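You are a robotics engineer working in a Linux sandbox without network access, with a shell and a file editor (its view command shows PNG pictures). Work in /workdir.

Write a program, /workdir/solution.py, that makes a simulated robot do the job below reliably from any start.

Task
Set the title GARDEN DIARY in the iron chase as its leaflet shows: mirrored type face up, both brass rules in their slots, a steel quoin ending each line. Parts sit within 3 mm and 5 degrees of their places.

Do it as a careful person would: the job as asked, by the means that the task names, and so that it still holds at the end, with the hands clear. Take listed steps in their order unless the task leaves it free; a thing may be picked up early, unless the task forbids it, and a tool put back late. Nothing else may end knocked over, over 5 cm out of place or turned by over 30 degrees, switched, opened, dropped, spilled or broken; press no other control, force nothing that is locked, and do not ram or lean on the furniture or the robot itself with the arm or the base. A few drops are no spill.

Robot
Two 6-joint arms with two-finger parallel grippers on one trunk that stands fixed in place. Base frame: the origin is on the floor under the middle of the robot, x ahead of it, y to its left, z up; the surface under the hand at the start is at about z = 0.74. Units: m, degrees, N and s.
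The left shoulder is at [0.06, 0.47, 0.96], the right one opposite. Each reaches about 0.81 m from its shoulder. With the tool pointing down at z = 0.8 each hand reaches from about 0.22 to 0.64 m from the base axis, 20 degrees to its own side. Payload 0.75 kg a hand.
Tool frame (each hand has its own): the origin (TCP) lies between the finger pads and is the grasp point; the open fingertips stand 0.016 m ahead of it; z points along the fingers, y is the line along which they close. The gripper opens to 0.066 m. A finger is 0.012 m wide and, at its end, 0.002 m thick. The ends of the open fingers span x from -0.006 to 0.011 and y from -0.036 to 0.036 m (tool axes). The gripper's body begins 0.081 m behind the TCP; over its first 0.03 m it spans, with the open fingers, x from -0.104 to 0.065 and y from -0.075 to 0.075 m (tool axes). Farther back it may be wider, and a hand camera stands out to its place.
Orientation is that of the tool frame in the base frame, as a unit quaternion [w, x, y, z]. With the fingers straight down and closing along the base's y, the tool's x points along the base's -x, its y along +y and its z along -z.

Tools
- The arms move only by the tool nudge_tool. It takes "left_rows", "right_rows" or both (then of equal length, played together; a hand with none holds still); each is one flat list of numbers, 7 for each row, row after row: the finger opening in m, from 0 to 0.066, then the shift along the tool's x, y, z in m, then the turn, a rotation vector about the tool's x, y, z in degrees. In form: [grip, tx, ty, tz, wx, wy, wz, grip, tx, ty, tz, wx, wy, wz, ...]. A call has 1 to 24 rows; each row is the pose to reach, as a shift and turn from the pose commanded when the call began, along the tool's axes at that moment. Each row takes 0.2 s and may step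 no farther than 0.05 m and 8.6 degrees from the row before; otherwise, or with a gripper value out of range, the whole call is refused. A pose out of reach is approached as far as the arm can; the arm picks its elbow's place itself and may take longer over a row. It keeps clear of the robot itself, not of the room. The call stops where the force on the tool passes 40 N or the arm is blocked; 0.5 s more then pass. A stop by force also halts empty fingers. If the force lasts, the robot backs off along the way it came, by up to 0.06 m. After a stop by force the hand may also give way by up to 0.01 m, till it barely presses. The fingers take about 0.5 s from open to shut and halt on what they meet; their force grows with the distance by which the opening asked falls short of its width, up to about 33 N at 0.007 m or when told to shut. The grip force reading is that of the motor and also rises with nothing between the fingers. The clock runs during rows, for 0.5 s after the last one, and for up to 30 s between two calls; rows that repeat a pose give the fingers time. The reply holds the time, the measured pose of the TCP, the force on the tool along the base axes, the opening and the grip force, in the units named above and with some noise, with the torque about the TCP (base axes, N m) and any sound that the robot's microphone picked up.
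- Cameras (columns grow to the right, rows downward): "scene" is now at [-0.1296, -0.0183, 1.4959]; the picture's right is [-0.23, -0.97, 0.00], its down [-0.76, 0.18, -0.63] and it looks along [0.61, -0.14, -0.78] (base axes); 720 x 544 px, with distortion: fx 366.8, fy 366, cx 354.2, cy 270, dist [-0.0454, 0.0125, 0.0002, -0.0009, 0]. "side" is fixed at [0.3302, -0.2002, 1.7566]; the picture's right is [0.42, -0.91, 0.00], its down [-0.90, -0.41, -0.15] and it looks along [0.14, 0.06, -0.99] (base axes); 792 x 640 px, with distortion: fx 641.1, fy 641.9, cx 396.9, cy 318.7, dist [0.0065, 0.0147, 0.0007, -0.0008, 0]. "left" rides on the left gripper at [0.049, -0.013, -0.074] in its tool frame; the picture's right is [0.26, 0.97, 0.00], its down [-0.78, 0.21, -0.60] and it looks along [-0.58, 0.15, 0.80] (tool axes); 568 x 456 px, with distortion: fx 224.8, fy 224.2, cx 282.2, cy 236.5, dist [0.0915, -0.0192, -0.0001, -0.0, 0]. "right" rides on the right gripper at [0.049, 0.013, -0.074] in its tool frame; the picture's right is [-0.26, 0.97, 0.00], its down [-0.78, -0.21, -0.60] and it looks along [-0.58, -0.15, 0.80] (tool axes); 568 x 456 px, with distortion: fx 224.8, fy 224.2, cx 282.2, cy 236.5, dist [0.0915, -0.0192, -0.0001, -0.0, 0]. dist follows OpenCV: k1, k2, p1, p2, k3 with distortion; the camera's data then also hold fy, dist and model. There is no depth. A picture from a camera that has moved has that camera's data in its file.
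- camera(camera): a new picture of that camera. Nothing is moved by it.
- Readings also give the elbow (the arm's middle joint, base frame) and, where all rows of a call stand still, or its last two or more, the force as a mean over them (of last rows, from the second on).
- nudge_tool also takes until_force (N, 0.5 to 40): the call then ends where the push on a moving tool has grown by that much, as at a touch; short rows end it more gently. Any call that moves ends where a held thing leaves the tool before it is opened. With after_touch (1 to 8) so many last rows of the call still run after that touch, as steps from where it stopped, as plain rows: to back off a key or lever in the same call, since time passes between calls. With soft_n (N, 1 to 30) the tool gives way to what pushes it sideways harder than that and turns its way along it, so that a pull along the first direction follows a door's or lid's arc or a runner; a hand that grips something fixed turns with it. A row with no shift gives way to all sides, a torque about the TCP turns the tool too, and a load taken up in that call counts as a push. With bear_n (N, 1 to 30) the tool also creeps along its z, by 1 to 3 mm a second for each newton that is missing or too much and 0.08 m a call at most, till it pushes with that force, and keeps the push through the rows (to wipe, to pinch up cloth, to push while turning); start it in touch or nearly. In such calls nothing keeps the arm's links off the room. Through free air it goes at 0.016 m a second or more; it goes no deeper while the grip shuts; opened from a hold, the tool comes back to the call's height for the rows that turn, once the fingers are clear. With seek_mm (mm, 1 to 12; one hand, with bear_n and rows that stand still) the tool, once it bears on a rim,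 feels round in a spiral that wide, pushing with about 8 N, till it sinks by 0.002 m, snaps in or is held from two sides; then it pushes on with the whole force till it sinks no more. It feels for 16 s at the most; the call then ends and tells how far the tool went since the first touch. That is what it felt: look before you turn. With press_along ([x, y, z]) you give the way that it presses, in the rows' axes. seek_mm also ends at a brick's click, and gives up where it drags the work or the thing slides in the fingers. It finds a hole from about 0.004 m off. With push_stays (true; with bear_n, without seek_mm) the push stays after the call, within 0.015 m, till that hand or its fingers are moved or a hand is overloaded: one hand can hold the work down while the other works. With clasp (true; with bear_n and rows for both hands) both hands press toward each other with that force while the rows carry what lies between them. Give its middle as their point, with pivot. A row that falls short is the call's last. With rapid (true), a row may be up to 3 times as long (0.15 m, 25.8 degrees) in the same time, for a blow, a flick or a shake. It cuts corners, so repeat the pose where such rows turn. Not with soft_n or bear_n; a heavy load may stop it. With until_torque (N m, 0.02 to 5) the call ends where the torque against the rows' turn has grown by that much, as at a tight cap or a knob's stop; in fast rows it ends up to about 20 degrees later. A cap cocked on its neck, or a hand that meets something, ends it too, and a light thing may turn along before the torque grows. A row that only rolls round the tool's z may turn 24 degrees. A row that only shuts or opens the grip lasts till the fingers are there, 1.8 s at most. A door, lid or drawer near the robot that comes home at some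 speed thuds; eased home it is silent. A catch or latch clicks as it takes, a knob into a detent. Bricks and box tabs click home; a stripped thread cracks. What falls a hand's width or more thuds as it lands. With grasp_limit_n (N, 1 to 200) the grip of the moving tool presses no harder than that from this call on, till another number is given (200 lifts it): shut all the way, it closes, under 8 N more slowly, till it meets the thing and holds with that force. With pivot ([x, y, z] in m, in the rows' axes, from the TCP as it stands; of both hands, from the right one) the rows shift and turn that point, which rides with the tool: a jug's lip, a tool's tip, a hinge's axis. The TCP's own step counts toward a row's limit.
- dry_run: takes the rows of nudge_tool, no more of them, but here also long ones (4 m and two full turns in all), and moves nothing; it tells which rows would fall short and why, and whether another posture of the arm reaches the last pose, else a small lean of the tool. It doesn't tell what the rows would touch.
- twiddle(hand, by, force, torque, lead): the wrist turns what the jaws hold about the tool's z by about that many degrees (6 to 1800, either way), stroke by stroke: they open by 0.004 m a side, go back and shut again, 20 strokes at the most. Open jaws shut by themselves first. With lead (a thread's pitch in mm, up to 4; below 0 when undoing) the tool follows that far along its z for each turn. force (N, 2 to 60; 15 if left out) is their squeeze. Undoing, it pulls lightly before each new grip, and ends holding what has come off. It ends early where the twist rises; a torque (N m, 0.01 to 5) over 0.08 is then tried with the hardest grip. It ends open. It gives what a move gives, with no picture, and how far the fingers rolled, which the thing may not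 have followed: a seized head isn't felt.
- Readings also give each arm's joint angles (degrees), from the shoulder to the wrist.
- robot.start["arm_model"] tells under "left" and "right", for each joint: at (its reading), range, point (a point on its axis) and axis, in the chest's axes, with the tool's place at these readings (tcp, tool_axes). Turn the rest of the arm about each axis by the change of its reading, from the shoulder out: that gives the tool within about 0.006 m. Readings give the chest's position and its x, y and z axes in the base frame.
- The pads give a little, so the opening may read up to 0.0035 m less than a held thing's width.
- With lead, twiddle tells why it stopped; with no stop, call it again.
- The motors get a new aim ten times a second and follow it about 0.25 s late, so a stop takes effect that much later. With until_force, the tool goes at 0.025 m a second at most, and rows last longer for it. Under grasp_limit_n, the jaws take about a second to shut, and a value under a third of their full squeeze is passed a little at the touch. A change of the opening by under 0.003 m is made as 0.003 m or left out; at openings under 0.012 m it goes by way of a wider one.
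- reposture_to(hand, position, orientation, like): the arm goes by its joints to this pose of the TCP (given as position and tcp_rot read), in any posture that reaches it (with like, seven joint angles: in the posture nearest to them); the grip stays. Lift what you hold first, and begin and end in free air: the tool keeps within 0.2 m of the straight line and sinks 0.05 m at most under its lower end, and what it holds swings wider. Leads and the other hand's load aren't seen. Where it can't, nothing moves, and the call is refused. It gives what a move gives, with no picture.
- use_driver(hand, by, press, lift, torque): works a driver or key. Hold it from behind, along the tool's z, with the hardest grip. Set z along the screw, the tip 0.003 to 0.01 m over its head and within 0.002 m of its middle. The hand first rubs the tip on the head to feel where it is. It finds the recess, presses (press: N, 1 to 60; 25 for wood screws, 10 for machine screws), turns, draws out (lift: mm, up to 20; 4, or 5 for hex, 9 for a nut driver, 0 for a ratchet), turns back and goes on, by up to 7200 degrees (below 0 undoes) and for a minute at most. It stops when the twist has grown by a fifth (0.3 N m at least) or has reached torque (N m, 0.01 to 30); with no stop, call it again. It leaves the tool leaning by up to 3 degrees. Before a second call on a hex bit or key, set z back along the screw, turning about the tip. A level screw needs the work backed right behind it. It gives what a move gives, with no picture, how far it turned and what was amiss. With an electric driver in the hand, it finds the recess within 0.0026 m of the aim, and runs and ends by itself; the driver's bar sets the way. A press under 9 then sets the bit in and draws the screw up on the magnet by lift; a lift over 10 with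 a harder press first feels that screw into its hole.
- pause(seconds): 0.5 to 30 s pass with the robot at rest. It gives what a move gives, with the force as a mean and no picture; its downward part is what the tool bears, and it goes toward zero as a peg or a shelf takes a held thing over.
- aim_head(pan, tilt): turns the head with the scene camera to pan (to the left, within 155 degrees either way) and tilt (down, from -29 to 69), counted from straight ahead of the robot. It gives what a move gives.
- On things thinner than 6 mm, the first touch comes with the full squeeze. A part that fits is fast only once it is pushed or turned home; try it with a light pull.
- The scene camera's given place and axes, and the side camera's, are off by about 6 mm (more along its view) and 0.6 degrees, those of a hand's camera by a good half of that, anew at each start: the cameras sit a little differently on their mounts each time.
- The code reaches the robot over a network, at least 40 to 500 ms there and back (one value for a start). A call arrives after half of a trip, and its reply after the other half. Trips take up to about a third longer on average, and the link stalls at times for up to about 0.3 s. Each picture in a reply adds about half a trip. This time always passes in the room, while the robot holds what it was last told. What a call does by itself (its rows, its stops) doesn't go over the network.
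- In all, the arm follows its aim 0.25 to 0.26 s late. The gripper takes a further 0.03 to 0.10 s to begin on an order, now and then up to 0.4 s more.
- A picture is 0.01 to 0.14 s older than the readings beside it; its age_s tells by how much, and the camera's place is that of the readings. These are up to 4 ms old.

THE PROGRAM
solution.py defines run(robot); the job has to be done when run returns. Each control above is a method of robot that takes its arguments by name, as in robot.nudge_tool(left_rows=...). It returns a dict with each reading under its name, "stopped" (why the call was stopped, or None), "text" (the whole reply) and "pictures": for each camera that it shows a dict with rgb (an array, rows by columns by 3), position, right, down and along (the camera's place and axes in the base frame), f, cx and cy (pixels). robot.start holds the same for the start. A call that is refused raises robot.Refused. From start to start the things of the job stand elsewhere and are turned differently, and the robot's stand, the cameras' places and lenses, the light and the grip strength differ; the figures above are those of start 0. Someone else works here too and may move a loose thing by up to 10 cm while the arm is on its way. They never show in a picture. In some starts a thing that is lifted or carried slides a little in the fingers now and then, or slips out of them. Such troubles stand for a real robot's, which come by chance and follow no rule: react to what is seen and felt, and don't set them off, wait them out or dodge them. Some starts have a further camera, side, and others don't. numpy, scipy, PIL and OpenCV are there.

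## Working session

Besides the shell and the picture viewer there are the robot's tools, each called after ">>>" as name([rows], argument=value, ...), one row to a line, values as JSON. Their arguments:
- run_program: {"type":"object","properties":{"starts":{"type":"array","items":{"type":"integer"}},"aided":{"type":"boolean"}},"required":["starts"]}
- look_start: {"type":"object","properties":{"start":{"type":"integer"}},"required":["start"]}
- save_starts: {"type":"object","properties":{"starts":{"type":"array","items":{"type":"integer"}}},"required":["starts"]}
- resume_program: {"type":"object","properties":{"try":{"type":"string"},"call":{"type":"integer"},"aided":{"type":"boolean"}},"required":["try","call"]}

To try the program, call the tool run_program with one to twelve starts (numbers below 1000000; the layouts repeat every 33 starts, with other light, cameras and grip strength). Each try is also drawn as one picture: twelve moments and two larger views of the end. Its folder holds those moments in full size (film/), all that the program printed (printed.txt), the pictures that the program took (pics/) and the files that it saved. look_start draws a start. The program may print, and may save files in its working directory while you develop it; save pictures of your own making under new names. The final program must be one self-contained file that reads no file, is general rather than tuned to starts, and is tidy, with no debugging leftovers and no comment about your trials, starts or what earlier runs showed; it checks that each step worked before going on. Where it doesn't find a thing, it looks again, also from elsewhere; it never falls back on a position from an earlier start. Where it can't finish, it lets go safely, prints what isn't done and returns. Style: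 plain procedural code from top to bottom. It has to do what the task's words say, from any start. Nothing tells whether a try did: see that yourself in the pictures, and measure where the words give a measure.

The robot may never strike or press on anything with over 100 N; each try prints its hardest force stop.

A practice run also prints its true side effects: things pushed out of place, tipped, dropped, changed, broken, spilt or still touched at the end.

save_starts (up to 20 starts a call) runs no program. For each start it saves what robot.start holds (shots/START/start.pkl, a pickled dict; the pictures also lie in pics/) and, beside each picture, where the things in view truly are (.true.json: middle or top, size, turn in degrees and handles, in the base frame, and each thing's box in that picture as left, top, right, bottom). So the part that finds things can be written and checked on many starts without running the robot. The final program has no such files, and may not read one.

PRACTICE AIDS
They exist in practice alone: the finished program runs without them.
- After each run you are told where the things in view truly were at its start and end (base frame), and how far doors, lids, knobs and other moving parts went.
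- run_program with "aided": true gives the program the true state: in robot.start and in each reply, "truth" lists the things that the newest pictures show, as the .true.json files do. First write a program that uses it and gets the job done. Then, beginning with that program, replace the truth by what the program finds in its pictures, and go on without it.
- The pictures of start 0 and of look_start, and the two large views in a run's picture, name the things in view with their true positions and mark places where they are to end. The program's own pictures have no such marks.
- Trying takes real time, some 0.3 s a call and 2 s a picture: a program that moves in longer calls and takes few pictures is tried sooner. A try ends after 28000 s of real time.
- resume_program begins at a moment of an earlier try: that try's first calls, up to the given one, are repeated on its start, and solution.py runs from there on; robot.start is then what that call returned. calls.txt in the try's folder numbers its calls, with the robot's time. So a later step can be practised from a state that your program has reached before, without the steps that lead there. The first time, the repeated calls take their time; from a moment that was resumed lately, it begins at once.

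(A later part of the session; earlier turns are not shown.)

```bash
cd /workdir && cat src/30_find.py src/40_arm.py
```

```text
# ---------------------------------------------------------------- finding things in a picture

def grid(xs, ys, z):
    return np.stack([*np.meshgrid(xs, ys), np.full((len(ys), len(xs)), z)], -1)


def overhead(view, xs, ys, z):
    """A level plane as seen from straight above, indexed by [y, x], and where the picture shows it."""
    points = apply(inverse(view["T"]), grid(xs, ys, z))
    pixels = project(view, points)
    shown = (sample(view["open"], pixels) > 0) & (np.hypot(points[..., 0], points[..., 1]) < 1.7 * points[..., 2])
    return sample(view["image"], pixels), shown


@functools.cache
def templates(kind, step):
    """A thing from above at many turns: its feature, the turns, the patterns and the weights of their pixels."""
    if kind == "chase":
        model, feature, rim, turns = chase_model(), greyness, 0.012, np.arange(0, 180, 3.0)
    elif kind == "tray":
        model, feature, rim, turns = tray_model(), brightness, 0.024, np.arange(0, 180, 3.0)
    elif kind in GLYPHS:
        model, feature, rim, turns = part_model(kind), inkiness, -0.0003, np.arange(0, 360, 10.0)
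    elif kind in TUMBLED:
        model, feature, rim, turns = part_model(kind), brightness, 0.005, np.arange(0, 180, 7.5)
    elif kind == "quoin":
        model, feature, rim, turns = part_model(kind), greyness, 0.006, np.arange(0, 180, 7.5)
    else:
        model, feature, rim, turns = part_model(kind), yellowness, 0.010, np.arange(0, 180, 2.0)
    half = np.max([np.abs(box["T"][:2, 3]) + box["half"][:2] for box in model], 0) + rim
    radius = int(np.linalg.norm(half) / step) + 1
    fine = np.arange(-3 * radius, 3 * radius + 1) * step / 3
    points = grid(fine, fine, 0.0)
    colours = cast(np.array([0, 0, 10.0]), points.reshape(-1, 3) - [0, 0, 10.0], model, SHADE if kind in TUMBLED else TABLE_COLOUR)[0]
    weight = (np.abs(points[..., :2]) < half).all(-1).astype(np.float32)
    if kind == "chase":
        weight[(colours.reshape(points.shape) == BED_COLOURS[0]).all(-1) & (np.abs(points[..., 1]) < SLOT[0])] = 0
    pattern = feature(colours.reshape(points.shape)).astype(np.float32)
    both = cv2.GaussianBlur(np.dstack([pattern * weight, weight]), (0, 0), 1.6)
    cells = grid(fine[::3], fine[::3], 0.0)
    turned = np.array([sample(both, (cells @ about("z", yaw))[..., :2] * 3 / step + 3 * radius) for yaw in turns])
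    weights = (turned[..., 1] > 0.75).reshape(len(turns), -1).astype(np.float32)
    patterns = (turned[..., 0] / np.maximum(turned[..., 1], 0.1)).reshape(len(turns), -1)
    patterns = (patterns - (patterns * weights).sum(1, keepdims=True) / weights.sum(1, keepdims=True)) * weights
    return feature, turns, patterns / np.linalg.norm(patterns, axis=1, keepdims=True), weights


def scan(view, kind, xs, ys, z, least):
    """Template search on a level plane. Returns the local best matches as (score, kind, x, y, yaw), best first."""
    feature, turns, patterns, weights = templates(kind, round(xs[1] - xs[0], 5))
    colours, shown = overhead(view, xs, ys, z)
    if not shown.any():
        return []
    image = feature(colours)
    image = np.where(shown, image - np.median(image[shown]), 0).astype(np.float32)
    size = int(round(patterns.shape[1] ** 0.5))
    if kind in GLYPHS:
        shown &= cv2.blur(image ** 2, (size // 2, size // 2)) - cv2.blur(image, (size // 2, size // 2)) ** 2 > 0.1 ** 2
    elif kind in TUMBLED:
        shown &= image > cv2.blur(image, (size, size)) + 0.02
    elif kind in SIZE:
        shown &= image > 0.18
    rows, columns = np.nonzero(shown)
    windows = np.lib.stride_tricks.sliding_window_view(np.pad(image, size // 2), (size, size))
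    best, which, area = np.zeros(image.shape), np.zeros(image.shape, int), weights.sum(1)
    for first in range(0, len(rows), 1000):
        at = rows[first:first + 1000], columns[first:first + 1000]
        patches = windows[at].reshape(len(at[0]), -1)
        variance = patches ** 2 @ weights.T - (patches @ weights.T) ** 2 / area
        score = patches @ patterns.T / np.sqrt(np.maximum(variance, 0) + area * 0.03 ** 2)
        best[at], which[at] = score.max(1), score.argmax(1)
    peaks = np.argwhere((best > least) & (best == maximum_filter(best, max(5, size // 3))))
    return sorted(((best[i, j], kind, xs[j], ys[i], turns[which[i, j]]) for i, j in peaks), reverse=True)


def finger_points(points, side, opening):
    return (points + [0, opening / 2, 0]) * [1, side, 1]


def past_fingers(view, mount, opening, margin):
    """The pixels of a hand's camera that its fingers leave free."""
    free = np.ones(view["rgb"].shape[:2], np.uint8)
    for side in (-1, 1):
        for piece in (np.vstack([FINGER_END, FINGER_ROOT]), KNUCKLE):
            corners = apply(inverse(mount), finger_points(piece, side, opening))
            lines = np.linspace(corners[:, None], corners[None], 6).reshape(-1, 3)
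            cv2.fillConvexPoly(free, cv2.convexHull(project(view, lines).round().astype(np.int32)), 0)
    return cv2.erode(free, np.ones((2 * margin + 1,) * 2, np.uint8), borderValue=0)
# ---------------------------------------------------------------- the arms

JOINTS = [0, 1, 3, 4, 5, 6]   # the six real ones among the seven readings


def camera_pose(picture):
    return pose(squared_up(np.array([picture["right"], picture["down"], picture["along"]]).T), picture["position"])


def set_up_arm(start, hand):
    model = start["arm_model"][hand]
    chest = pose(squared_up(np.array(start["chest axes"]).T), start["chest position"])
    axes = np.array(model["axis"])[JOINTS] @ chest[:3, :3].T
    zero = np.radians(model["at"])[JOINTS]
    home = chest @ pose(squared_up(np.array(model["tool_axes"]).T), model["tcp"])
    mount = inverse(home) @ camera_pose(start["pictures"][hand])
    ARMS[hand] = dict(points=apply(chest, np.array(model["point"])[JOINTS]), zero=zero, home=home,
                      axes=axes / np.linalg.norm(axes, axis=1, keepdims=True), given_mount=mount,
                      mount=mount, offsets=np.zeros(6), sense=np.sign(axes[0, 2]), q=zero, aim=home,
                      opening=OPEN, gap=start[hand + "_finger_gap"], load=None)


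def forward(arm, q):
    """The tool's pose at the joint angles q, and its Jacobian."""
    T, axes, points = np.eye(4), [], []
    for axis, point, angle in zip(arm["axes"], arm["points"], q - arm["zero"]):
        axes.append(T[:3, :3] @ axis)
        points.append(apply(T, point))
        rotation = turn(axis * angle)
        T = T @ pose(rotation, point - rotation @ point)
    T = T @ arm["home"]
    return T, np.vstack([np.cross(axes, T[:3, 3] - np.array(points)).T, np.array(axes).T])


def backward(arm, T, q):
    """The joint angles near q that bring the tool to T, or as near as they can."""
    for _ in range(25):
        here, jacobian = forward(arm, q)
        miss = np.r_[T[:3, 3] - here[:3, 3], Rotation.from_matrix(T[:3, :3] @ here[:3, :3].T).as_rotvec()]
        if np.abs(miss).max() < 1e-6:
            break
        step = np.linalg.solve(jacobian.T @ jacobian + 1e-6 * np.eye(6), jacobian.T @ miss)
        q = q + step * min(1, 0.4 / np.abs(step).max())
        q[2] = max(q[2], 0.3)
    return q


def tool_pose(hand):
    """Where the tool truly is."""
    arm = ARMS[hand]
    return forward(arm, arm["q"] + arm["offsets"])[0]


def from_shoulder(hand, point):
    """Distance and bearing of a point from a shoulder, seen from above."""
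    x, y = np.asarray(point)[:2] - ARMS[hand]["points"][0, :2]
    return np.hypot(x, y), np.degrees(np.arctan2(y, x))


def posture(hand, T):
    """The joint readings at which the tool is truly at T, with the elbow up."""
    arm = ARMS[hand]
    bearing = from_shoulder(hand, T[:3, 3])[1]
    usual = [arm["sense"] * bearing, 35, 70, 0, 75, arm["sense"] * (bearing - yaw_of(T @ DOWN))]
    q = backward(arm, T, np.radians(usual)) - arm["offsets"]
    q[5] = wrap(q[5], 2 * np.pi)
    return q


def clear_of_room(T):
    """Whether a hand at this pose keeps off the wall and off the robot's slab."""
    fingers = [finger_points(piece, side, 0.05) for piece in (FINGER_END, FINGER_ROOT, KNUCKLE) for side in (-1, 1)]
    x, y, z = apply(T, np.vstack([*fingers, CAMERA_BROW, HAND_BODY])).T
    return y.min() > WORLD["wall"] + 0.025 and not np.any((x < SLAB[0]) & (SLAB[1] < z) & (z < SLAB[2]))


def reachable(hand, T, spare=0.0):
    """Whether the arm takes this pose freely and well inside its joints' ranges; spare is a further margin in degrees."""
    arm = ARMS[hand]
    if from_shoulder(hand, T[:3, 3] - 0.2 * T[:3, 2])[0] > 0.62 or not clear_of_room(T):
        return False
    q = posture(hand, T)
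    met = np.linalg.norm(forward(arm, q + arm["offsets"])[0][:3, 3] - T[:3, 3]) < 1e-3
    _, shoulder, elbow, twisted, bent, rolled = np.degrees(q)
    return bool(met and shoulder < 67 - spare and 34 + 2 * spare < elbow < 150 and abs(twisted) < 100
                and 15 < bent < 122 and abs(rolled) < 171 - 2 * spare)


def lag_limits(hand, q):
    """How far the joints rest from their aims: after turning forward, and after turning back."""
    reach = from_shoulder(hand, forward(ARMS[hand], q)[0][:3, 3])[0]
    return np.radians([[-0.18, 0.35, -0.3, -0.2, -0.25, -0.25], [0.18, 0.4 + 3.3 * reach, 0.45, 0.2, 0.25, 0.3]])


def take_readings(reply):
    for hand, arm in ARMS.items():
        w, x, y, z = reply[hand + "_tcp_rot"]
        read = pose(Rotation.from_quat([x, y, z, w]).as_matrix(), reply[hand + "_position"])
        arm["q"] = backward(arm, read, np.radians(reply[hand + "_joint angles"])[JOINTS])
        arm["gap"] = reply[hand + "_finger_gap"]


def send(hand, aims):
    """Plays the motors' aims as rows. Returns whether all of them ran."""
    arm = ARMS[hand]
    steps, last = [], arm["aim"]
    for aim in aims:
        step = twist(inverse(last) @ aim)
        count = int(max(np.linalg.norm(step[:3]) / 0.048, np.linalg.norm(step[3:]) / np.radians(8.2))) + 1
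        steps += [last @ untwist(step * (i + 1) / count) for i in range(count)]
        last = aim
    for first in range(0, len(steps), 20):
        chunk = steps[first:first + 20]
        rows = [[arm["opening"], *twist(inverse(arm["aim"]) @ aim) * np.repeat([1, 180 / np.pi], 3)] for aim in chunk]
        reply = WORLD["robot"].nudge_tool(**{hand + "_rows": np.ravel(rows).tolist()})
        take_readings(reply)
        arm["aim"] = chunk[-1]
        if reply["stopped"] or "short by" in reply["text"]:
            arm["aim"] = forward(arm, arm["q"])[0]
            return False
    return True


def line_to(hand, begin, target, stride):
    """Postures along a straight line from the posture begin to a true pose, the wrist's joints turning evenly."""
    arm = ARMS[hand]
    begin, end = begin + arm["offsets"], posture(hand, target) + arm["offsets"]
    stages = [forward(arm, q)[0] for q in np.linspace(begin, end, 5)]
    swing = sum(np.linalg.norm(twist(inverse(a) @ b)[3:]) for a, b in zip(stages, stages[1:]))
    origin, goal = stages[0][:3, 3], target[:3, 3]
    count = int(max(np.linalg.norm(goal - origin) / stride, np.degrees(swing) / 7.6)) + 1
    return [backward(arm, pose(forward(arm, q)[0][:3, :3], position), q) - arm["offsets"]
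            for q, position in zip(np.linspace(begin, end, count + 1), np.linspace(origin, goal, count + 1))][1:]


def move(hand, *targets, opening=None, stride=0.035, dwell=0):
    """Takes the tool through the true poses given, leading each joint by its friction. Returns whether it ran on."""
    arm = ARMS[hand]
    if opening is not None:
        arm["opening"] = float(np.clip(opening, 0, OPEN))
    path = [arm["q"]]
    for target in targets:
        path += line_to(hand, path[-1], target, stride)
    led = np.ptp(path, axis=0) > np.radians(0.1)
    lag, aims = arm["q"] - backward(arm, arm["aim"], arm["q"]), []
    for before, q in zip(path, path[1:]):
        lag = np.clip(lag - 25 * (q - before) * led, *lag_limits(hand, q))
        aims.append(forward(arm, q - lag)[0])
    aims = aims or [arm["aim"]]
    return send(hand, aims + aims[-1:] * dwell)


def off_by(hand, T):
    """How far the tool is from a pose, a degree counted as 1.2 mm."""
    miss = twist(inverse(T) @ tool_pose(hand))
    return max(np.linalg.norm(miss[:3]), 0.07 * np.linalg.norm(miss[3:]))


def learn_aim(hand, T):
    """After a move through free air to T: what it missed by tells where the motors truly aim."""
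    arm = ARMS[hand]
    miss = arm["q"] - posture(hand, T)
    arm["aim"] = forward(arm, backward(arm, arm["aim"], arm["q"]) + miss - 0.4 * np.clip(miss, -0.01, 0.01))[0]


def settle(hand, T, tolerance):
    """Brings the tool to rest at T, each time from above, so that friction acts alike. Returns whether it is there."""
    for _ in range(4):
        if not move(hand, *(shift(z=z) @ T for z in (0.02, 0.02, 0.015, 0.01, 0.006, 0.003, 0))) or off_by(hand, T) > 0.007:
            return False
        learn_aim(hand, T)
        if off_by(hand, T) < tolerance:
            break
    return off_by(hand, T) < 2 * tolerance


def lifted(T):
    """A pose raised, if need be, to the height at which the fingers pass over everything on the table."""
    return shift(z=max(0, CARRY + 0.0004 * (180 - lean_of(T)) - apply(T, PINCH)[2])) @ T


def travel(hand, T, opening=None):
    """Goes up, over and down to a pose in free air, once the other hand is aside. Returns whether it got there."""
    if WORLD["working"] not in (hand, None):
        park(WORLD["working"], ASIDE)
    WORLD["working"] = hand
    for _ in range(3):
        up, over = lifted(tool_pose(hand)), lifted(T)
        if not move(hand, up, up, over, over, T, opening=opening, dwell=1):
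            return False
        learn_aim(hand, T)
        if off_by(hand, T) < 0.012:
            return True
    return False


def park(hand, place=PARK):
    travel(hand, shift(*place[hand]) @ DOWN)
    WORLD["working"] = None


# ---------------------------------------------------------------- the cameras

def look(camera):
    """A new picture, with the camera's best known pose T and the pixels that show the room."""
    view = dict(WORLD["robot"].camera(camera=camera)["pictures"][camera], camera=camera)
    view["image"] = view["rgb"].astype(np.float32)
    if camera in ARMS:
        arm = ARMS[camera]
        arm["q"] = view["q"] = backward(arm, camera_pose(view) @ inverse(arm["given_mount"]), arm["q"])
        view["gap"] = arm["gap"]
        return aligned(view)
    return dict(view, T=camera_pose(view), open=np.ones(view["rgb"].shape[:2], np.uint8))


def aligned(view):
    """A hand's picture under the arm's present calibration."""
    arm = ARMS[view["camera"]]
    return dict(view, T=forward(arm, view["q"] + arm["offsets"])[0] @ arm["mount"],
                open=past_fingers(view, arm["mount"], view["gap"], 2))


def measure_mount(views):
    """Finds the camera's place on its hand from the outline of the fingers. Returns whether that outline was met."""
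    arm, view = ARMS[views[0]["camera"]], views[0]
    light = np.log(cv2.GaussianBlur(np.max([v["image"].max(2) for v in views], 0), (0, 0), 0.7) + 40)
    points, ahead, inside = [], [], []
    for side in (-1, 1):
        corners = finger_points(FINGER_END, side, view["gap"])
        for a, b, shares in ((0, 1, np.linspace(0.05, 0.92, 10)), (1, 2, np.linspace(0.25, 0.75, 6)), (4, 3, np.linspace(0.3, 0.92, 10))):
            points += [corners[a] + share * (corners[b] - corners[a]) for share in shares]
            ahead += [corners[a] + (share + 0.01) * (corners[b] - corners[a]) for share in shares]
            inside += [corners.mean(0)] * len(shares)

    def pixels(error, points):
        return project(view, apply(inverse(arm["given_mount"] @ untwist(error)), points))

    def outward(error):
        at = pixels(error, points)
        normals = (pixels(error, ahead) - at) @ [[0, 1], [-1, 0]]
        return at, normals * (np.sign(((at - pixels(error, inside)) * normals).sum(1)) / np.linalg.norm(normals, axis=1))[:, None]

    def contrast(error):
        at, normals = outward(error)
        return np.diff(sample(light, at[:, None] + np.array([-4, 4])[:, None] * normals[:, None])).sum()

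    error = max((np.r_[offset, 0, 0, 0] for offset in itertools.product(np.arange(-0.016, 0.017, 0.002), repeat=3)), key=contrast)
    leeway = np.array([0.003, 0.003, 0.005, 0.005, 0.005, 0.005])
    for reach in (12, 8, 5, 3):
        at, normals = outward(error)
        steps = np.arange(-reach, reach + 0.1, 0.25)
        slope = gaussian_filter1d(sample(light, at[:, None] + steps[None, :, None] * normals[:, None]), 2, axis=1, order=1)
        found = at + steps[slope.argmax(1), None] * normals
        error = least_squares(lambda e: np.r_[((pixels(e, points) - found) * normals).sum(1), e / leeway], error,
                              x_scale=leeway, loss="cauchy", f_scale=max(1, reach / 4)).x
    met = np.mean(np.abs(((pixels(error, points) - found) * normals).sum(1)) < 1) > 0.75
    if met:
        arm["mount"] = arm["given_mount"] @ untwist(error)
    return met


def calibrate(hand, sightings):
    """Fits the joints' zero errors so that each upright landmark stands at one place in all pictures.

    A sighting is (view, fit, name of the landmark, height of its foot). Returns the typical miss in metres."""
    arm = ARMS[hand]
    names = sorted({name for _, _, name, _ in sightings})
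    first = {name: view["T"] @ fit["T"] for view, fit, name, _ in sightings}
    floor = np.diag(np.square([0.0004] * 3 + [0.004] * 3))
    weights = [np.linalg.cholesky(np.linalg.inv(4 * np.linalg.inv(fit["information"] + np.eye(6)) + floor)).T
               for _, fit, _, _ in sightings]

    def misses(x):
        mount = arm["mount"] @ untwist(x[6:12])
        cameras = {id(view): view for view, _, _, _ in sightings}
        cameras = {key: forward(arm, view["q"] + x[:6])[0] @ mount for key, view in cameras.items()}
        places = dict(zip(names, x[12:].reshape(-1, 3)))
        return [twist(inverse(cameras[id(view)] @ fit["T"]) @ flat(*places[name][:2], z, np.degrees(places[name][2])))
                for view, fit, name, z in sightings]

    leeway = np.r_[np.radians([2.5] * 6), 0.0004, 0.0004, 0.0006, 0.004, 0.004, 0.004]
    x = np.r_[arm["offsets"], np.zeros(6), np.ravel([[*first[name][:2, 3], np.radians(yaw_of(first[name]))] for name in names])]
    for loss in ("soft_l1", "cauchy"):
        x = least_squares(lambda x: np.r_[np.ravel([w @ m for w, m in zip(weights, misses(x))]), x[:12] / leeway], x,
                          loss=loss, f_scale=2.0, x_scale="jac", max_nfev=30).x
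    typical = np.median(np.linalg.norm(np.array(misses(x))[:, :2], axis=1))
    arm["offsets"], arm["mount"] = x[:6], arm["mount"] @ untwist(x[6:12])
    return typical
```

```bash
cd /workdir && cat src/50_survey.py src/60_handling.py
```

```text
# ---------------------------------------------------------------- what lies where

class Trouble(Exception):
    """The job cannot go on."""


def within(T, half, points, margin=0.0):
    """Which points lie over a rectangle of the given half sizes at the pose T."""
    local = (np.asarray(points)[..., :2] - T[:2, 3]) @ T[:2, :2]
    return (np.abs(local) < np.asarray(half)[:2] + margin).all(-1)


def ground_at(point):
    """Height and colour of what a loose part stands on."""
    if any(within(tray, np.array(TRAY) / 2, point) for tray in WORLD["trays"].values()):
        return TABLE + TRAY_FLOOR, TRAY_COLOUR
    return TABLE, TABLE_COLOUR


def chase_in(view, wood):
    """The empty chase in the head's picture, turned so that its lighter strip lies along the second line, or None."""
    but_paper = dict(view, open=cv2.erode((view["image"][..., 2] < 0.75 * wood[0]).astype(np.uint8), np.ones((3, 3))))
    for _, _, x, y, yaw in scan(but_paper, "chase", np.arange(0.25, 0.8, 0.005), np.arange(-0.55, 0.35, 0.005), TABLE + FRAME, 0.4)[:3]:
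        fit = fit_model(view, inverse(view["T"]) @ flat(x, y, TABLE, yaw), chase_model(),
                        (0.01, 0.01, 0.002, 0.005, 0.005, 0.1), (4, 2), spacing=0.005)
        strips = grid(np.linspace(-0.07, 0.07, 29), np.array([1, -1]) * (CHANNEL[1] + SLOT[0]) / 2, STRIP)
        first, second = np.median(brightness(sample(view["image"], project(view, apply(fit["T"], strips)))), axis=1)
        if fit["share"] > 0.6 and 0.04 < abs(first - second) < 0.5:
            T = view["T"] @ fit["T"]
            return flat(*T[:2, 3], TABLE, yaw_of(T) + 180 * (first > second))
    return None


def trays_in(view, wood):
    """The two trays in the head's picture, the right one first."""
    only_wood = dict(view, open=(greyness(cv2.blur(view["image"], (3, 3))) < 1.45 * greyness(wood)).astype(np.uint8))
    matches = scan(only_wood, "tray", np.arange(0.15, 0.9, 0.008), np.arange(-0.8, 0.5, 0.008), TABLE + 0.008, 0.45)[:2]
    fits = [view["T"] @ fit_model(view, inverse(view["T"]) @ flat(x, y, TABLE, yaw), tray_model(), (0.01, 0.01, 0.0005, 0.002, 0.002, 0.1),
                                  (6, 3), spacing=0.005)["T"] for _, _, x, y, yaw in sorted(matches, key=lambda match: match[3])]
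    return [flat(*T[:2, 3], TABLE, yaw_of(T)) for T in fits]


def wall_in(view, wood):
    """The y at which the table ends at the wall on the right."""
    ys = np.arange(-0.45, -0.9, -0.004)
    table, shown = overhead(view, np.arange(0.27, 0.75, 0.01), ys, TABLE)
    return ys[np.argmax(np.mean(shown & (goldenness(table) > goldenness(wood) - 0.09), axis=1) < 0.15)]


def look_over_table():
    """Finds the chase, the trays and the wall with the head's camera."""
    for pan, tilt in ((-12, 50), (-25, 55), (5, 55), (-12, 40), (-12, 62)):
        WORLD["robot"].aim_head(pan=pan, tilt=tilt)
        view = look("scene")
        wood = np.median(overhead(view, np.arange(0.245, 0.29, 0.005), np.arange(-0.45, 0.2, 0.005), TABLE)[0], axis=(0, 1))
        chase, trays, wall = chase_in(view, wood), trays_in(view, wood), wall_in(view, wood)
        if chase is not None and len(trays) == 2 and wall < trays[0][1, 3] - TRAY[1] / 2:
            WORLD.update(chase=chase, trays=dict(zip(HANDS, trays)), wall=wall)
            return
    raise Trouble("the chase and the two trays were not found")


def fit_part(view, kind, T, rough=False):
    """Measures a loose part near the pose T. The leeway is wide while the arm is not calibrated."""
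    leeway = (0.01, 0.01, 0.008, 0.07, 0.07, 0.2) if rough else (0.01, 0.01, 0.002, 0.008, 0.008, 0.2)
    reaches = (14, 8, 3, 2) if kind in RULES else (6, 3, 2)
    ground = SHADE if kind in TUMBLED else ground_at(T[:3, 3])[1]
    length, width, height = SIZE[kind]
    models = [part_model(kind)]
    if kind == "quoin":   # its foot is chamfered, so one that has tumbled looks narrower or wider
        models += [[block([-x / 2, -width / 2, 0], [x / 2, width / 2, height], STEEL)] for x in (0.016, 0.0186, 0.02, 0.021, 0.0235)]
    fit = max((fit_model(view, inverse(view["T"]) @ T, model, leeway, reaches, ground=ground) for model in models),
              key=lambda fit: fit["share"])
    share = fit["share"]
    if kind in GLYPHS:
        share = (share + share_of(fit, fit["points"][:, 2] > height + RELIEF / 2)) / 2
    top = grid(np.linspace(-0.47, 0.47, 29) * length, np.array([-0.3, 0, 0.3]) * width, height)
    top = sample(view["image"], project(view, apply(fit["T"], top)))
    if kind in RULES:   # a bright grain of the table has a rule's outline, and a rule's side looks like a fallen one
        ends = share_of(fit, np.abs(fit["directions"][:, 0]) < 0.1)
        fit["sure"] = share > 0.5 and fit["count"] > 70 and np.percentile(goldenness(top), 90) > 0.5 and (kind == "rule" or ends > 0.4)
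    elif kind in TUMBLED:
        fit["sure"] = share > 0.84 and fit["count"] > 40 and np.median(goldenness(top)) > 0.18 and np.std(brightness(top)) < 0.1
    elif kind == "quoin":
        fit["sure"] = share > 0.72 and fit["count"] > 47 and np.percentile(goldenness(top[:, 6:-6]), 85) < 0.22
    else:
        fit["sure"] = share > 0.72 and fit["count"] > 70
    fit["merit"] = fit["count"] * share ** 4
    return fit


def family(kind):
    """What a part is, however it lies."""
    return kind.split()[-1]


def kinds_with(sought):
    """The kinds of part that are always looked for, and the sought one also as a plain block, as it looks once it has tumbled."""
    return [kind for kind in SIZE if kind not in TUMBLED or family(kind) == sought]


def parts_in(view, kinds, rough=False, near=None):
    """The loose parts in a hand's picture, or only those near a known part, as (kind, fit)."""
    half, middle, spots = 0.24, view["T"], []
    if near is not None:
        half, middle, spots = 0.11, near["T"], [[(1, near["kind"], *near["T"][:2, 3], yaw_of(near["T"]))]]
    xs, ys = (np.arange(-half, half, 0.002) + at for at in middle[:2, 3])
    matches = [match for kind in kinds for match in scan(view, kind, xs, ys, TABLE + SIZE[kind][2] + 0.003, 0.7 if kind in GLYPHS else 0.6)]
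    for match in sorted(matches, reverse=True):
        wanted = near is None or apart(middle, shift(*match[2:4])) < (0.04 if match[1] in RULES else 0.02)
        if wanted and not within(WORLD["chase"], OUTER, match[2:4], 0.0):
            spot = next((s for s in spots if np.hypot(*np.subtract(s[0][2:4], match[2:4])) < 0.012), None)
            spots.append([match]) if spot is None else spot.append(match)
    found = []
    for spot in spots:
        tried = [match for match in spot if match[1] not in TUMBLED][:4] + [match for match in spot if match[1] in TUMBLED][:4]
        fits = [(kind, fit_part(view, kind, flat(x, y, ground_at((x, y))[0], yaw), rough)) for _, kind, x, y, yaw in tried]
        found += sorted((f for f in fits if f[1]["sure"]), key=lambda f: f[1]["merit"])[-1:]
    found.sort(key=lambda f: -f[1]["count"])
    return [f for i, f in enumerate(found)
            if all(np.linalg.norm(f[1]["T"][:3, 3] - other[1]["T"][:3, 3]) > 0.015 for other in found[:i])]


def upright(T):
    return flat(*T[:2, 3], ground_at(T[:3, 3])[0], yaw_of(T))


def forget(part):
    WORLD["loose"] = [other for other in WORLD["loose"] if other is not part]


def note_part(kind, T, merit=np.inf):
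    """Enters a part in the list of loose ones, unless something else has been seen better in that place."""
    rivals = [p for p in WORLD["loose"] if apart(p["T"], T) < (0.06 if p["kind"] in RULES and kind in RULES else 0.014)]
    if any(rival["merit"] > merit for rival in rivals):
        return None
    for rival in rivals:
        forget(rival)
    usual = yaw_of(rivals[0]["T"]) if rivals else yaw_of(T) if merit == np.inf else -90
    if kind in EITHER_WAY and abs(wrap(yaw_of(T) - usual)) > 90:
        T = T @ spin("z", 180)
    WORLD["loose"].append(dict(kind=kind, T=T, merit=min(merit, 1000)))
    return WORLD["loose"][-1]


def note_parts_in(view, sought=None):
    for kind, fit in parts_in(view, kinds_with(sought)):
        note_part(kind, upright(view["T"] @ fit["T"]), fit["merit"])


def viewpoint(hand, point, yaw, lean=0.0, distance=0.2):
    """A reachable pose from which the hand's camera sees a point clear of the fingers, or None."""
    bearing = from_shoulder(hand, point)[1]
    sight = ARMS[hand]["mount"] @ shift(0, -0.55 * distance, 0.835 * distance)
    for more in (0, 10, 20, 30, 40):
        rotation = (spin("z", bearing) @ spin("y", -lean - more) @ spin("z", yaw - bearing) @ DOWN)[:3, :3]
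        T = pose(rotation, np.asarray(point) - rotation @ sight[:3, 3])
        T[2, 3] = max(T[2, 3], 0.82 + 0.001 * abs(lean + more))
        if T[0, 3] < 0.62 and reachable(hand, T, 2):
            return T
    return None


def survey(hand):
    """Looks at the hand's tray from several sides and calibrates the arm on the letters there. Returns the pictures."""
    tray = WORLD["trays"][hand][:3, 3] + [0, 0, 0.025]
    bearing = from_shoulder(hand, tray)[1]
    views, sightings = [], []
    for attempt in range(3):
        stations = ((-0.05, 0.04, -100, 0, 0.19), (-0.03, -0.05, -70, 15, 0.21), (-0.09, 0.0, -20, -10, 0.17),
                    (0.03, 0.0, 0, 25, 0.23), (-0.03, 0.0, 30, 0, 0.24), (-0.03, 0.06, 75, 18, 0.19), (-0.05, -0.04, 110, 0, 0.19))
        for x, y, yaw, lean, distance in stations:
            T = viewpoint(hand, tray + [x + 0.04 * attempt, y, 0], bearing + yaw + 15 * attempt, lean, distance)
            if T is not None and travel(hand, T, OPEN):
                views.append(look(hand))
        if not views or not measure_mount(views):
            continue
        sightings = [(view, fit, kind, TABLE + TRAY_FLOOR) for view in map(aligned, views)
                     for kind, fit in parts_in(view, LETTERS, rough=True)
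                     if within(WORLD["trays"][hand], np.array(TRAY) / 2, (view["T"] @ fit["T"])[:3, 3], 0.02)]
        if len(sightings) >= 12 and calibrate(hand, sightings) < 0.0012 + 0.0005 * attempt:
            return views
    raise Trouble(f"the {hand} arm could not be calibrated")


def match_arms(left_views):
    """Corrects the shoulders' zeros, which one arm cannot tell alone, so that both arms see a letter in one place."""
    letters = [(kind, (view["T"] @ fit["T"])[:3, 3]) for view in map(aligned, left_views) for kind, fit in parts_in(view, LETTERS)]
    for _, point in sorted(letters, key=lambda letter: from_shoulder("right", letter[1])[0])[:12:4]:
        T = viewpoint("right", point + [0, 0, 0.023], from_shoulder("right", point)[1])
        if T is None or not travel("right", T, OPEN):
            continue
        view = look("right")
        seen = [(kind, (view["T"] @ fit["T"])[:3, 3]) for kind, fit in parts_in(view, LETTERS)]
        pairs = [(a, b) for kind, a in letters for other, b in seen if kind == other and np.linalg.norm(a - b) < 0.04]
        if pairs:
            middle = np.mean(pairs, axis=(0, 1))
            swings = [np.cross(ARMS[hand]["axes"][0], middle - ARMS[hand]["points"][0])[:2] for hand in HANDS]
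            angles = np.linalg.solve(np.transpose(swings), np.median([a - b for a, b in pairs], axis=0)[:2])
            ARMS["right"]["offsets"][0] += angles[0]
            ARMS["left"]["offsets"][0] -= angles[1]
            return


def known(kind):
    """The loose parts of a kind, the nearest to the right arm first."""
    return sorted((p for p in WORLD["loose"] if family(p["kind"]) == kind), key=lambda p: from_shoulder("right", p["T"][:3, 3])[0])


def search(kind, wanted, near, radius=1.0):
    """Looks over the table, outward from a point, till so many loose parts of a kind are known."""
    spots = [(near[0], near[1], yaw) for yaw in (0, 90, -90)]
    spots += [(x, y, yaw) for yaw in (0, 70) for x in np.arange(0.26, 0.75, 0.12) for y in np.arange(-0.6, 0.4, 0.15)]
    for x, y, yaw in sorted(spots, key=lambda s: np.hypot(s[0] - near[0], s[1] - near[1]) + 0.3 * (s[2] == 70)):
        if len(known(kind)) >= wanted:
            return
        hand = min(HANDS, key=lambda hand: from_shoulder(hand, (x, y))[0])
        T = viewpoint(hand, (x, y, TABLE + 0.023), from_shoulder(hand, (x, y))[1] + yaw)
        if np.hypot(x - near[0], y - near[1]) < radius and T is not None and travel(hand, T, OPEN):
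            note_parts_in(look(hand), kind)
# ---------------------------------------------------------------- taking parts up and putting them down

def grip(kind, quarters=0, lean=0.0):
    """The tool's pose in the frame of a part that it holds: so many quarter turns round it, the camera's side leant down."""
    if kind == "fallen rule":   # low down, and off its middle to leave room for the other hand
        return spin("z", 90 * quarters) @ shift(-0.016, 0, 0.001) @ DOWN @ spin("y", -lean) @ shift(*-PINCH)
    back = 0.7 * max(0.0, 0.0095 - SIZE[kind][0] / 2) * (quarters % 2 == 0)
    return shift(-back, 0, min(GRIP_HEIGHT, SIZE[kind][2] - 0.0074)) @ spin("z", 90 * quarters) @ DOWN @ spin("y", -lean) @ shift(*-PINCH)


def width_held(kind, hold):
    return np.abs(hold[:3, 1]) @ SIZE[kind]


def outline(half, spacing=0.006):
    """Points round a rectangle of the given half sizes."""
    corners = np.array([[1, 1, 0], [-1, 1, 0], [-1, -1, 0], [1, -1, 0]]) * [*half[:2], 0]
    return np.vstack([np.linspace(a, b, int(np.linalg.norm(b - a) / spacing) + 2) for a, b in zip(corners, np.roll(corners, 1, 0))])


def clearance(points, T, half):
    """The least distance of points from a rectangle, seen from above; negative if one lies inside."""
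    beyond = np.abs((points[:, :2] - T[:2, 3]) @ T[:2, :2]) - np.asarray(half)[:2]
    return np.min(np.linalg.norm(np.maximum(beyond, 0), axis=1) + np.minimum(beyond.max(1), 0), initial=1.0)


def footprints(*but):
    """The loose parts as rectangles."""
    return [(part["T"], np.array(SIZE[part["kind"]]) / 2) for part in WORLD["loose"] if not any(part is other for other in but)]


def hand_room(T, opening, things):
    """How far the open fingers and the camera at the pose T stay from rectangles that are as high as type."""
    edges = np.vstack([np.linspace(FINGER_END[a], FINGER_END[b], 6) for a, b in ((1, 0), (3, 4), (1, 3))])
    points = apply(T, np.vstack([CAMERA_BROW, *(finger_points(edges, side, opening) for side in (-1, 1))]))
    points = points[points[:, 2] < TABLE + 0.034]
    return min((clearance(points, *rectangle) for rectangle in things), default=1.0)


def room_beside(parts, T, opening):
    return hand_room(T, opening, footprints(*parts) + [(WORLD["chase"], OUTER)])


def easiest_grasp(parts, ignoring=()):
    """The easiest way for either hand to take one of these parts, or None.

    The plain grasp is the one in which parts are set. Others come in leant or askew, and the jaws turn the part straight."""
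    ways = [(-100, "right", number, 0, 0, 0, 1) for number in range(len(parts))]
    for number, part in enumerate(parts):
        short = part["kind"] not in RULES
        ways += [(abs(lean) + 2.5 * abs(skew) + 8 * (quarters % 2) - 20 * spare + 35 * (hand == "left"),
                  hand, number, quarters, lean, skew, spare)
                 for hand in HANDS for quarters in range(0, 4, 2 - short) for lean in (0, 10, -10, 20, -20, 30, -30, 40, 45)
                 for skew in (0, 12, -12, 24, -24)[:1 + 4 * short] for spare in (1, -1.5) if lean >= 0 or part["kind"] != "fallen rule"]
    for cost, hand, number, quarters, lean, skew, spare in sorted(ways):
        part = parts[number]
        hold = grip(part["kind"], quarters, lean)
        T = part["T"] @ spin("z", skew) @ hold
        if reachable(hand, T, spare) and reachable(hand, lifted(T), spare):
            span = width_held(part["kind"], spin("z", skew) @ hold)
            for opening in (span + 0.018, span + 0.011):
                if room_beside([part, *ignoring], T, opening) > 0.003:
                    return dict(hand=hand, part=part, hold=hold, T=T, opening=opening, plain=cost == -100)
    return None


def take(hand, part, T, hold):
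    """Lowers the open hand round a part and shuts it. Returns the grip as it truly is, or None if the hand stays empty."""
    opening = ARMS[hand]["opening"]
    T = shift(z=max(0, ground_at(T[:3, 3])[0] - 0.001 - apply(T, PINCH)[2])) @ T
    if not (move(hand, shift(z=0.024) @ T) and settle(hand, T, 0.002)):
        return None
    truly = inverse(T @ inverse(hold)) @ tool_pose(hand)
    if not shut_on(hand, part["kind"], hold):
        move(hand, opening=opening)
        return None
    forget(part)
    return centred(truly, hold)


def pick(grasp):
    """Takes a part after a last look at it; if it is not there as known, notes what is. Returns the grip, or None."""
    hand, part, hold, T, opening = (grasp[key] for key in ("hand", "part", "hold", "T", "opening"))
    kind, from_part = part["kind"], inverse(part["T"]) @ T
    for rise in np.array([1, 2]) * HOVER + HOVER * (kind in RULES):
        hover = shift(*0.025 * (kind in RULES) * T[:2, 0], rise) @ T
        if not travel(hand, hover if reachable(hand, hover) else shift(z=HOVER) @ T, opening):
            return None
        view = look(hand)
        if seen := [(other, view["T"] @ fit["T"]) for other, fit in parts_in(view, kinds_with(family(kind)), near=part)]:
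            break
    fresh = note_part(*seen[0]) if seen else None
    forget(part)
    if fresh is None or fresh["kind"] != kind:
        note_parts_in(view, family(kind))
        return None
    T = fresh["T"] @ from_part
    if abs(wrap(yaw_of(fresh["T"]) - yaw_of(part["T"]))) > 10 or not reachable(hand, T, -2) or room_beside([fresh], T, opening) < 0.001:
        return None
    return take(hand, fresh, T, hold)


def centred(truly, hold):
    """A grip once the jaws have shut: they leave the part its errors along and round the line between them only."""
    miss = twist(inverse(hold) @ truly)
    return hold @ untwist(miss * [1, 0, 1, 0, 1, 0])


def holds(hand, kind, hold):
    return -0.0045 < ARMS[hand]["gap"] - width_held(kind, hold) < 0.002


def shut_on(hand, kind, hold):
    """Shuts the fingers. Returns whether they hold the part."""
    move(hand, opening=0)
    ARMS[hand]["load"] = kind, hold
    return holds(hand, kind, hold)


def free_spot(hand, kind, hold, takings, shunned):
    """A pose on the bare table where a hand can put a part down and the right hand can take it in one of these grips, or None."""
    half = np.array(SIZE[kind][:2]) / 2 + (0, 0.016)
    things = footprints() + [(WORLD["chase"], OUTER)] + [(tray, np.array(TRAY) / 2) for tray in WORLD["trays"].values()]
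    things += [(T, (0.02, 0.02)) for T in shunned]
    for taking in takings:
        spots = []
        for x, y, yaw in itertools.product(np.arange(0.26, 0.46, 0.015), np.arange(-0.45, 0.2, 0.015), range(-180, 180, 30)):
            T = flat(x, y, TABLE, yaw)
            reaches = [from_shoulder(h, apply(T @ g, (0, 0, -0.2)))[0] for h, g in ((hand, hold), ("right", taking))]
            if max(reaches) < 0.58:
                points = apply(T, outline(half, 0.015))
                room = min(points[:, 0].min() - TABLE_EDGE, *(clearance(points, *thing) for thing in things))
                spots.append((max(*reaches, 0.5) - 3 * min(room, 0.025) + 1e-5 * abs(yaw), room, x, y, yaw))
        for _, room, x, y, yaw in sorted(spots):
            T = flat(x, y, TABLE, yaw)
            if (room > 0.006 and reachable(hand, shift(-0.008) @ T @ hold, 2) and reachable("right", shift(-0.008) @ T @ taking, 4)
                    and all(room_beside([], T @ way, width_held(kind, way) + 0.016) > 0.005 for way in (hold, taking))):
                return T
    return None


def put_down(hand, kind, hold, takings=()):
    """Stands a held part on a free spot of the table and lets go of it there. Returns it, or None if it has slipped out.

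    Unless other grips are named, the right hand is to take it next, as nearly in the plain grip as there is room for."""
    takings = takings or [grip(kind, 0, lean) for lean in (0, 10, 20, 30) if lean == 0 or hand == "left"]
    tried = []
    while holds(hand, kind, hold):
        spot = free_spot(hand, kind, hold, takings, tried) if len(tried) < 5 else None
        if spot is None:
            raise Trouble("there is no free spot on the table")
        tried.append(spot)
        T = spot @ hold
        lowered = travel(hand, shift(z=0.03) @ T) and holds(hand, kind, hold) and move(hand, shift(z=-0.006) @ T, stride=0.008)
        if lowered and holds(hand, kind, hold) and tool_pose(hand)[2, 3] < T[2, 3] + 0.009:
            here = tool_pose(hand)
            move(hand, here, opening=width_held(kind, hold) + 0.016)
            move(hand, lifted(here), stride=0.02)
            return note_part(kind, upright(here @ inverse(hold)))
    return None
```

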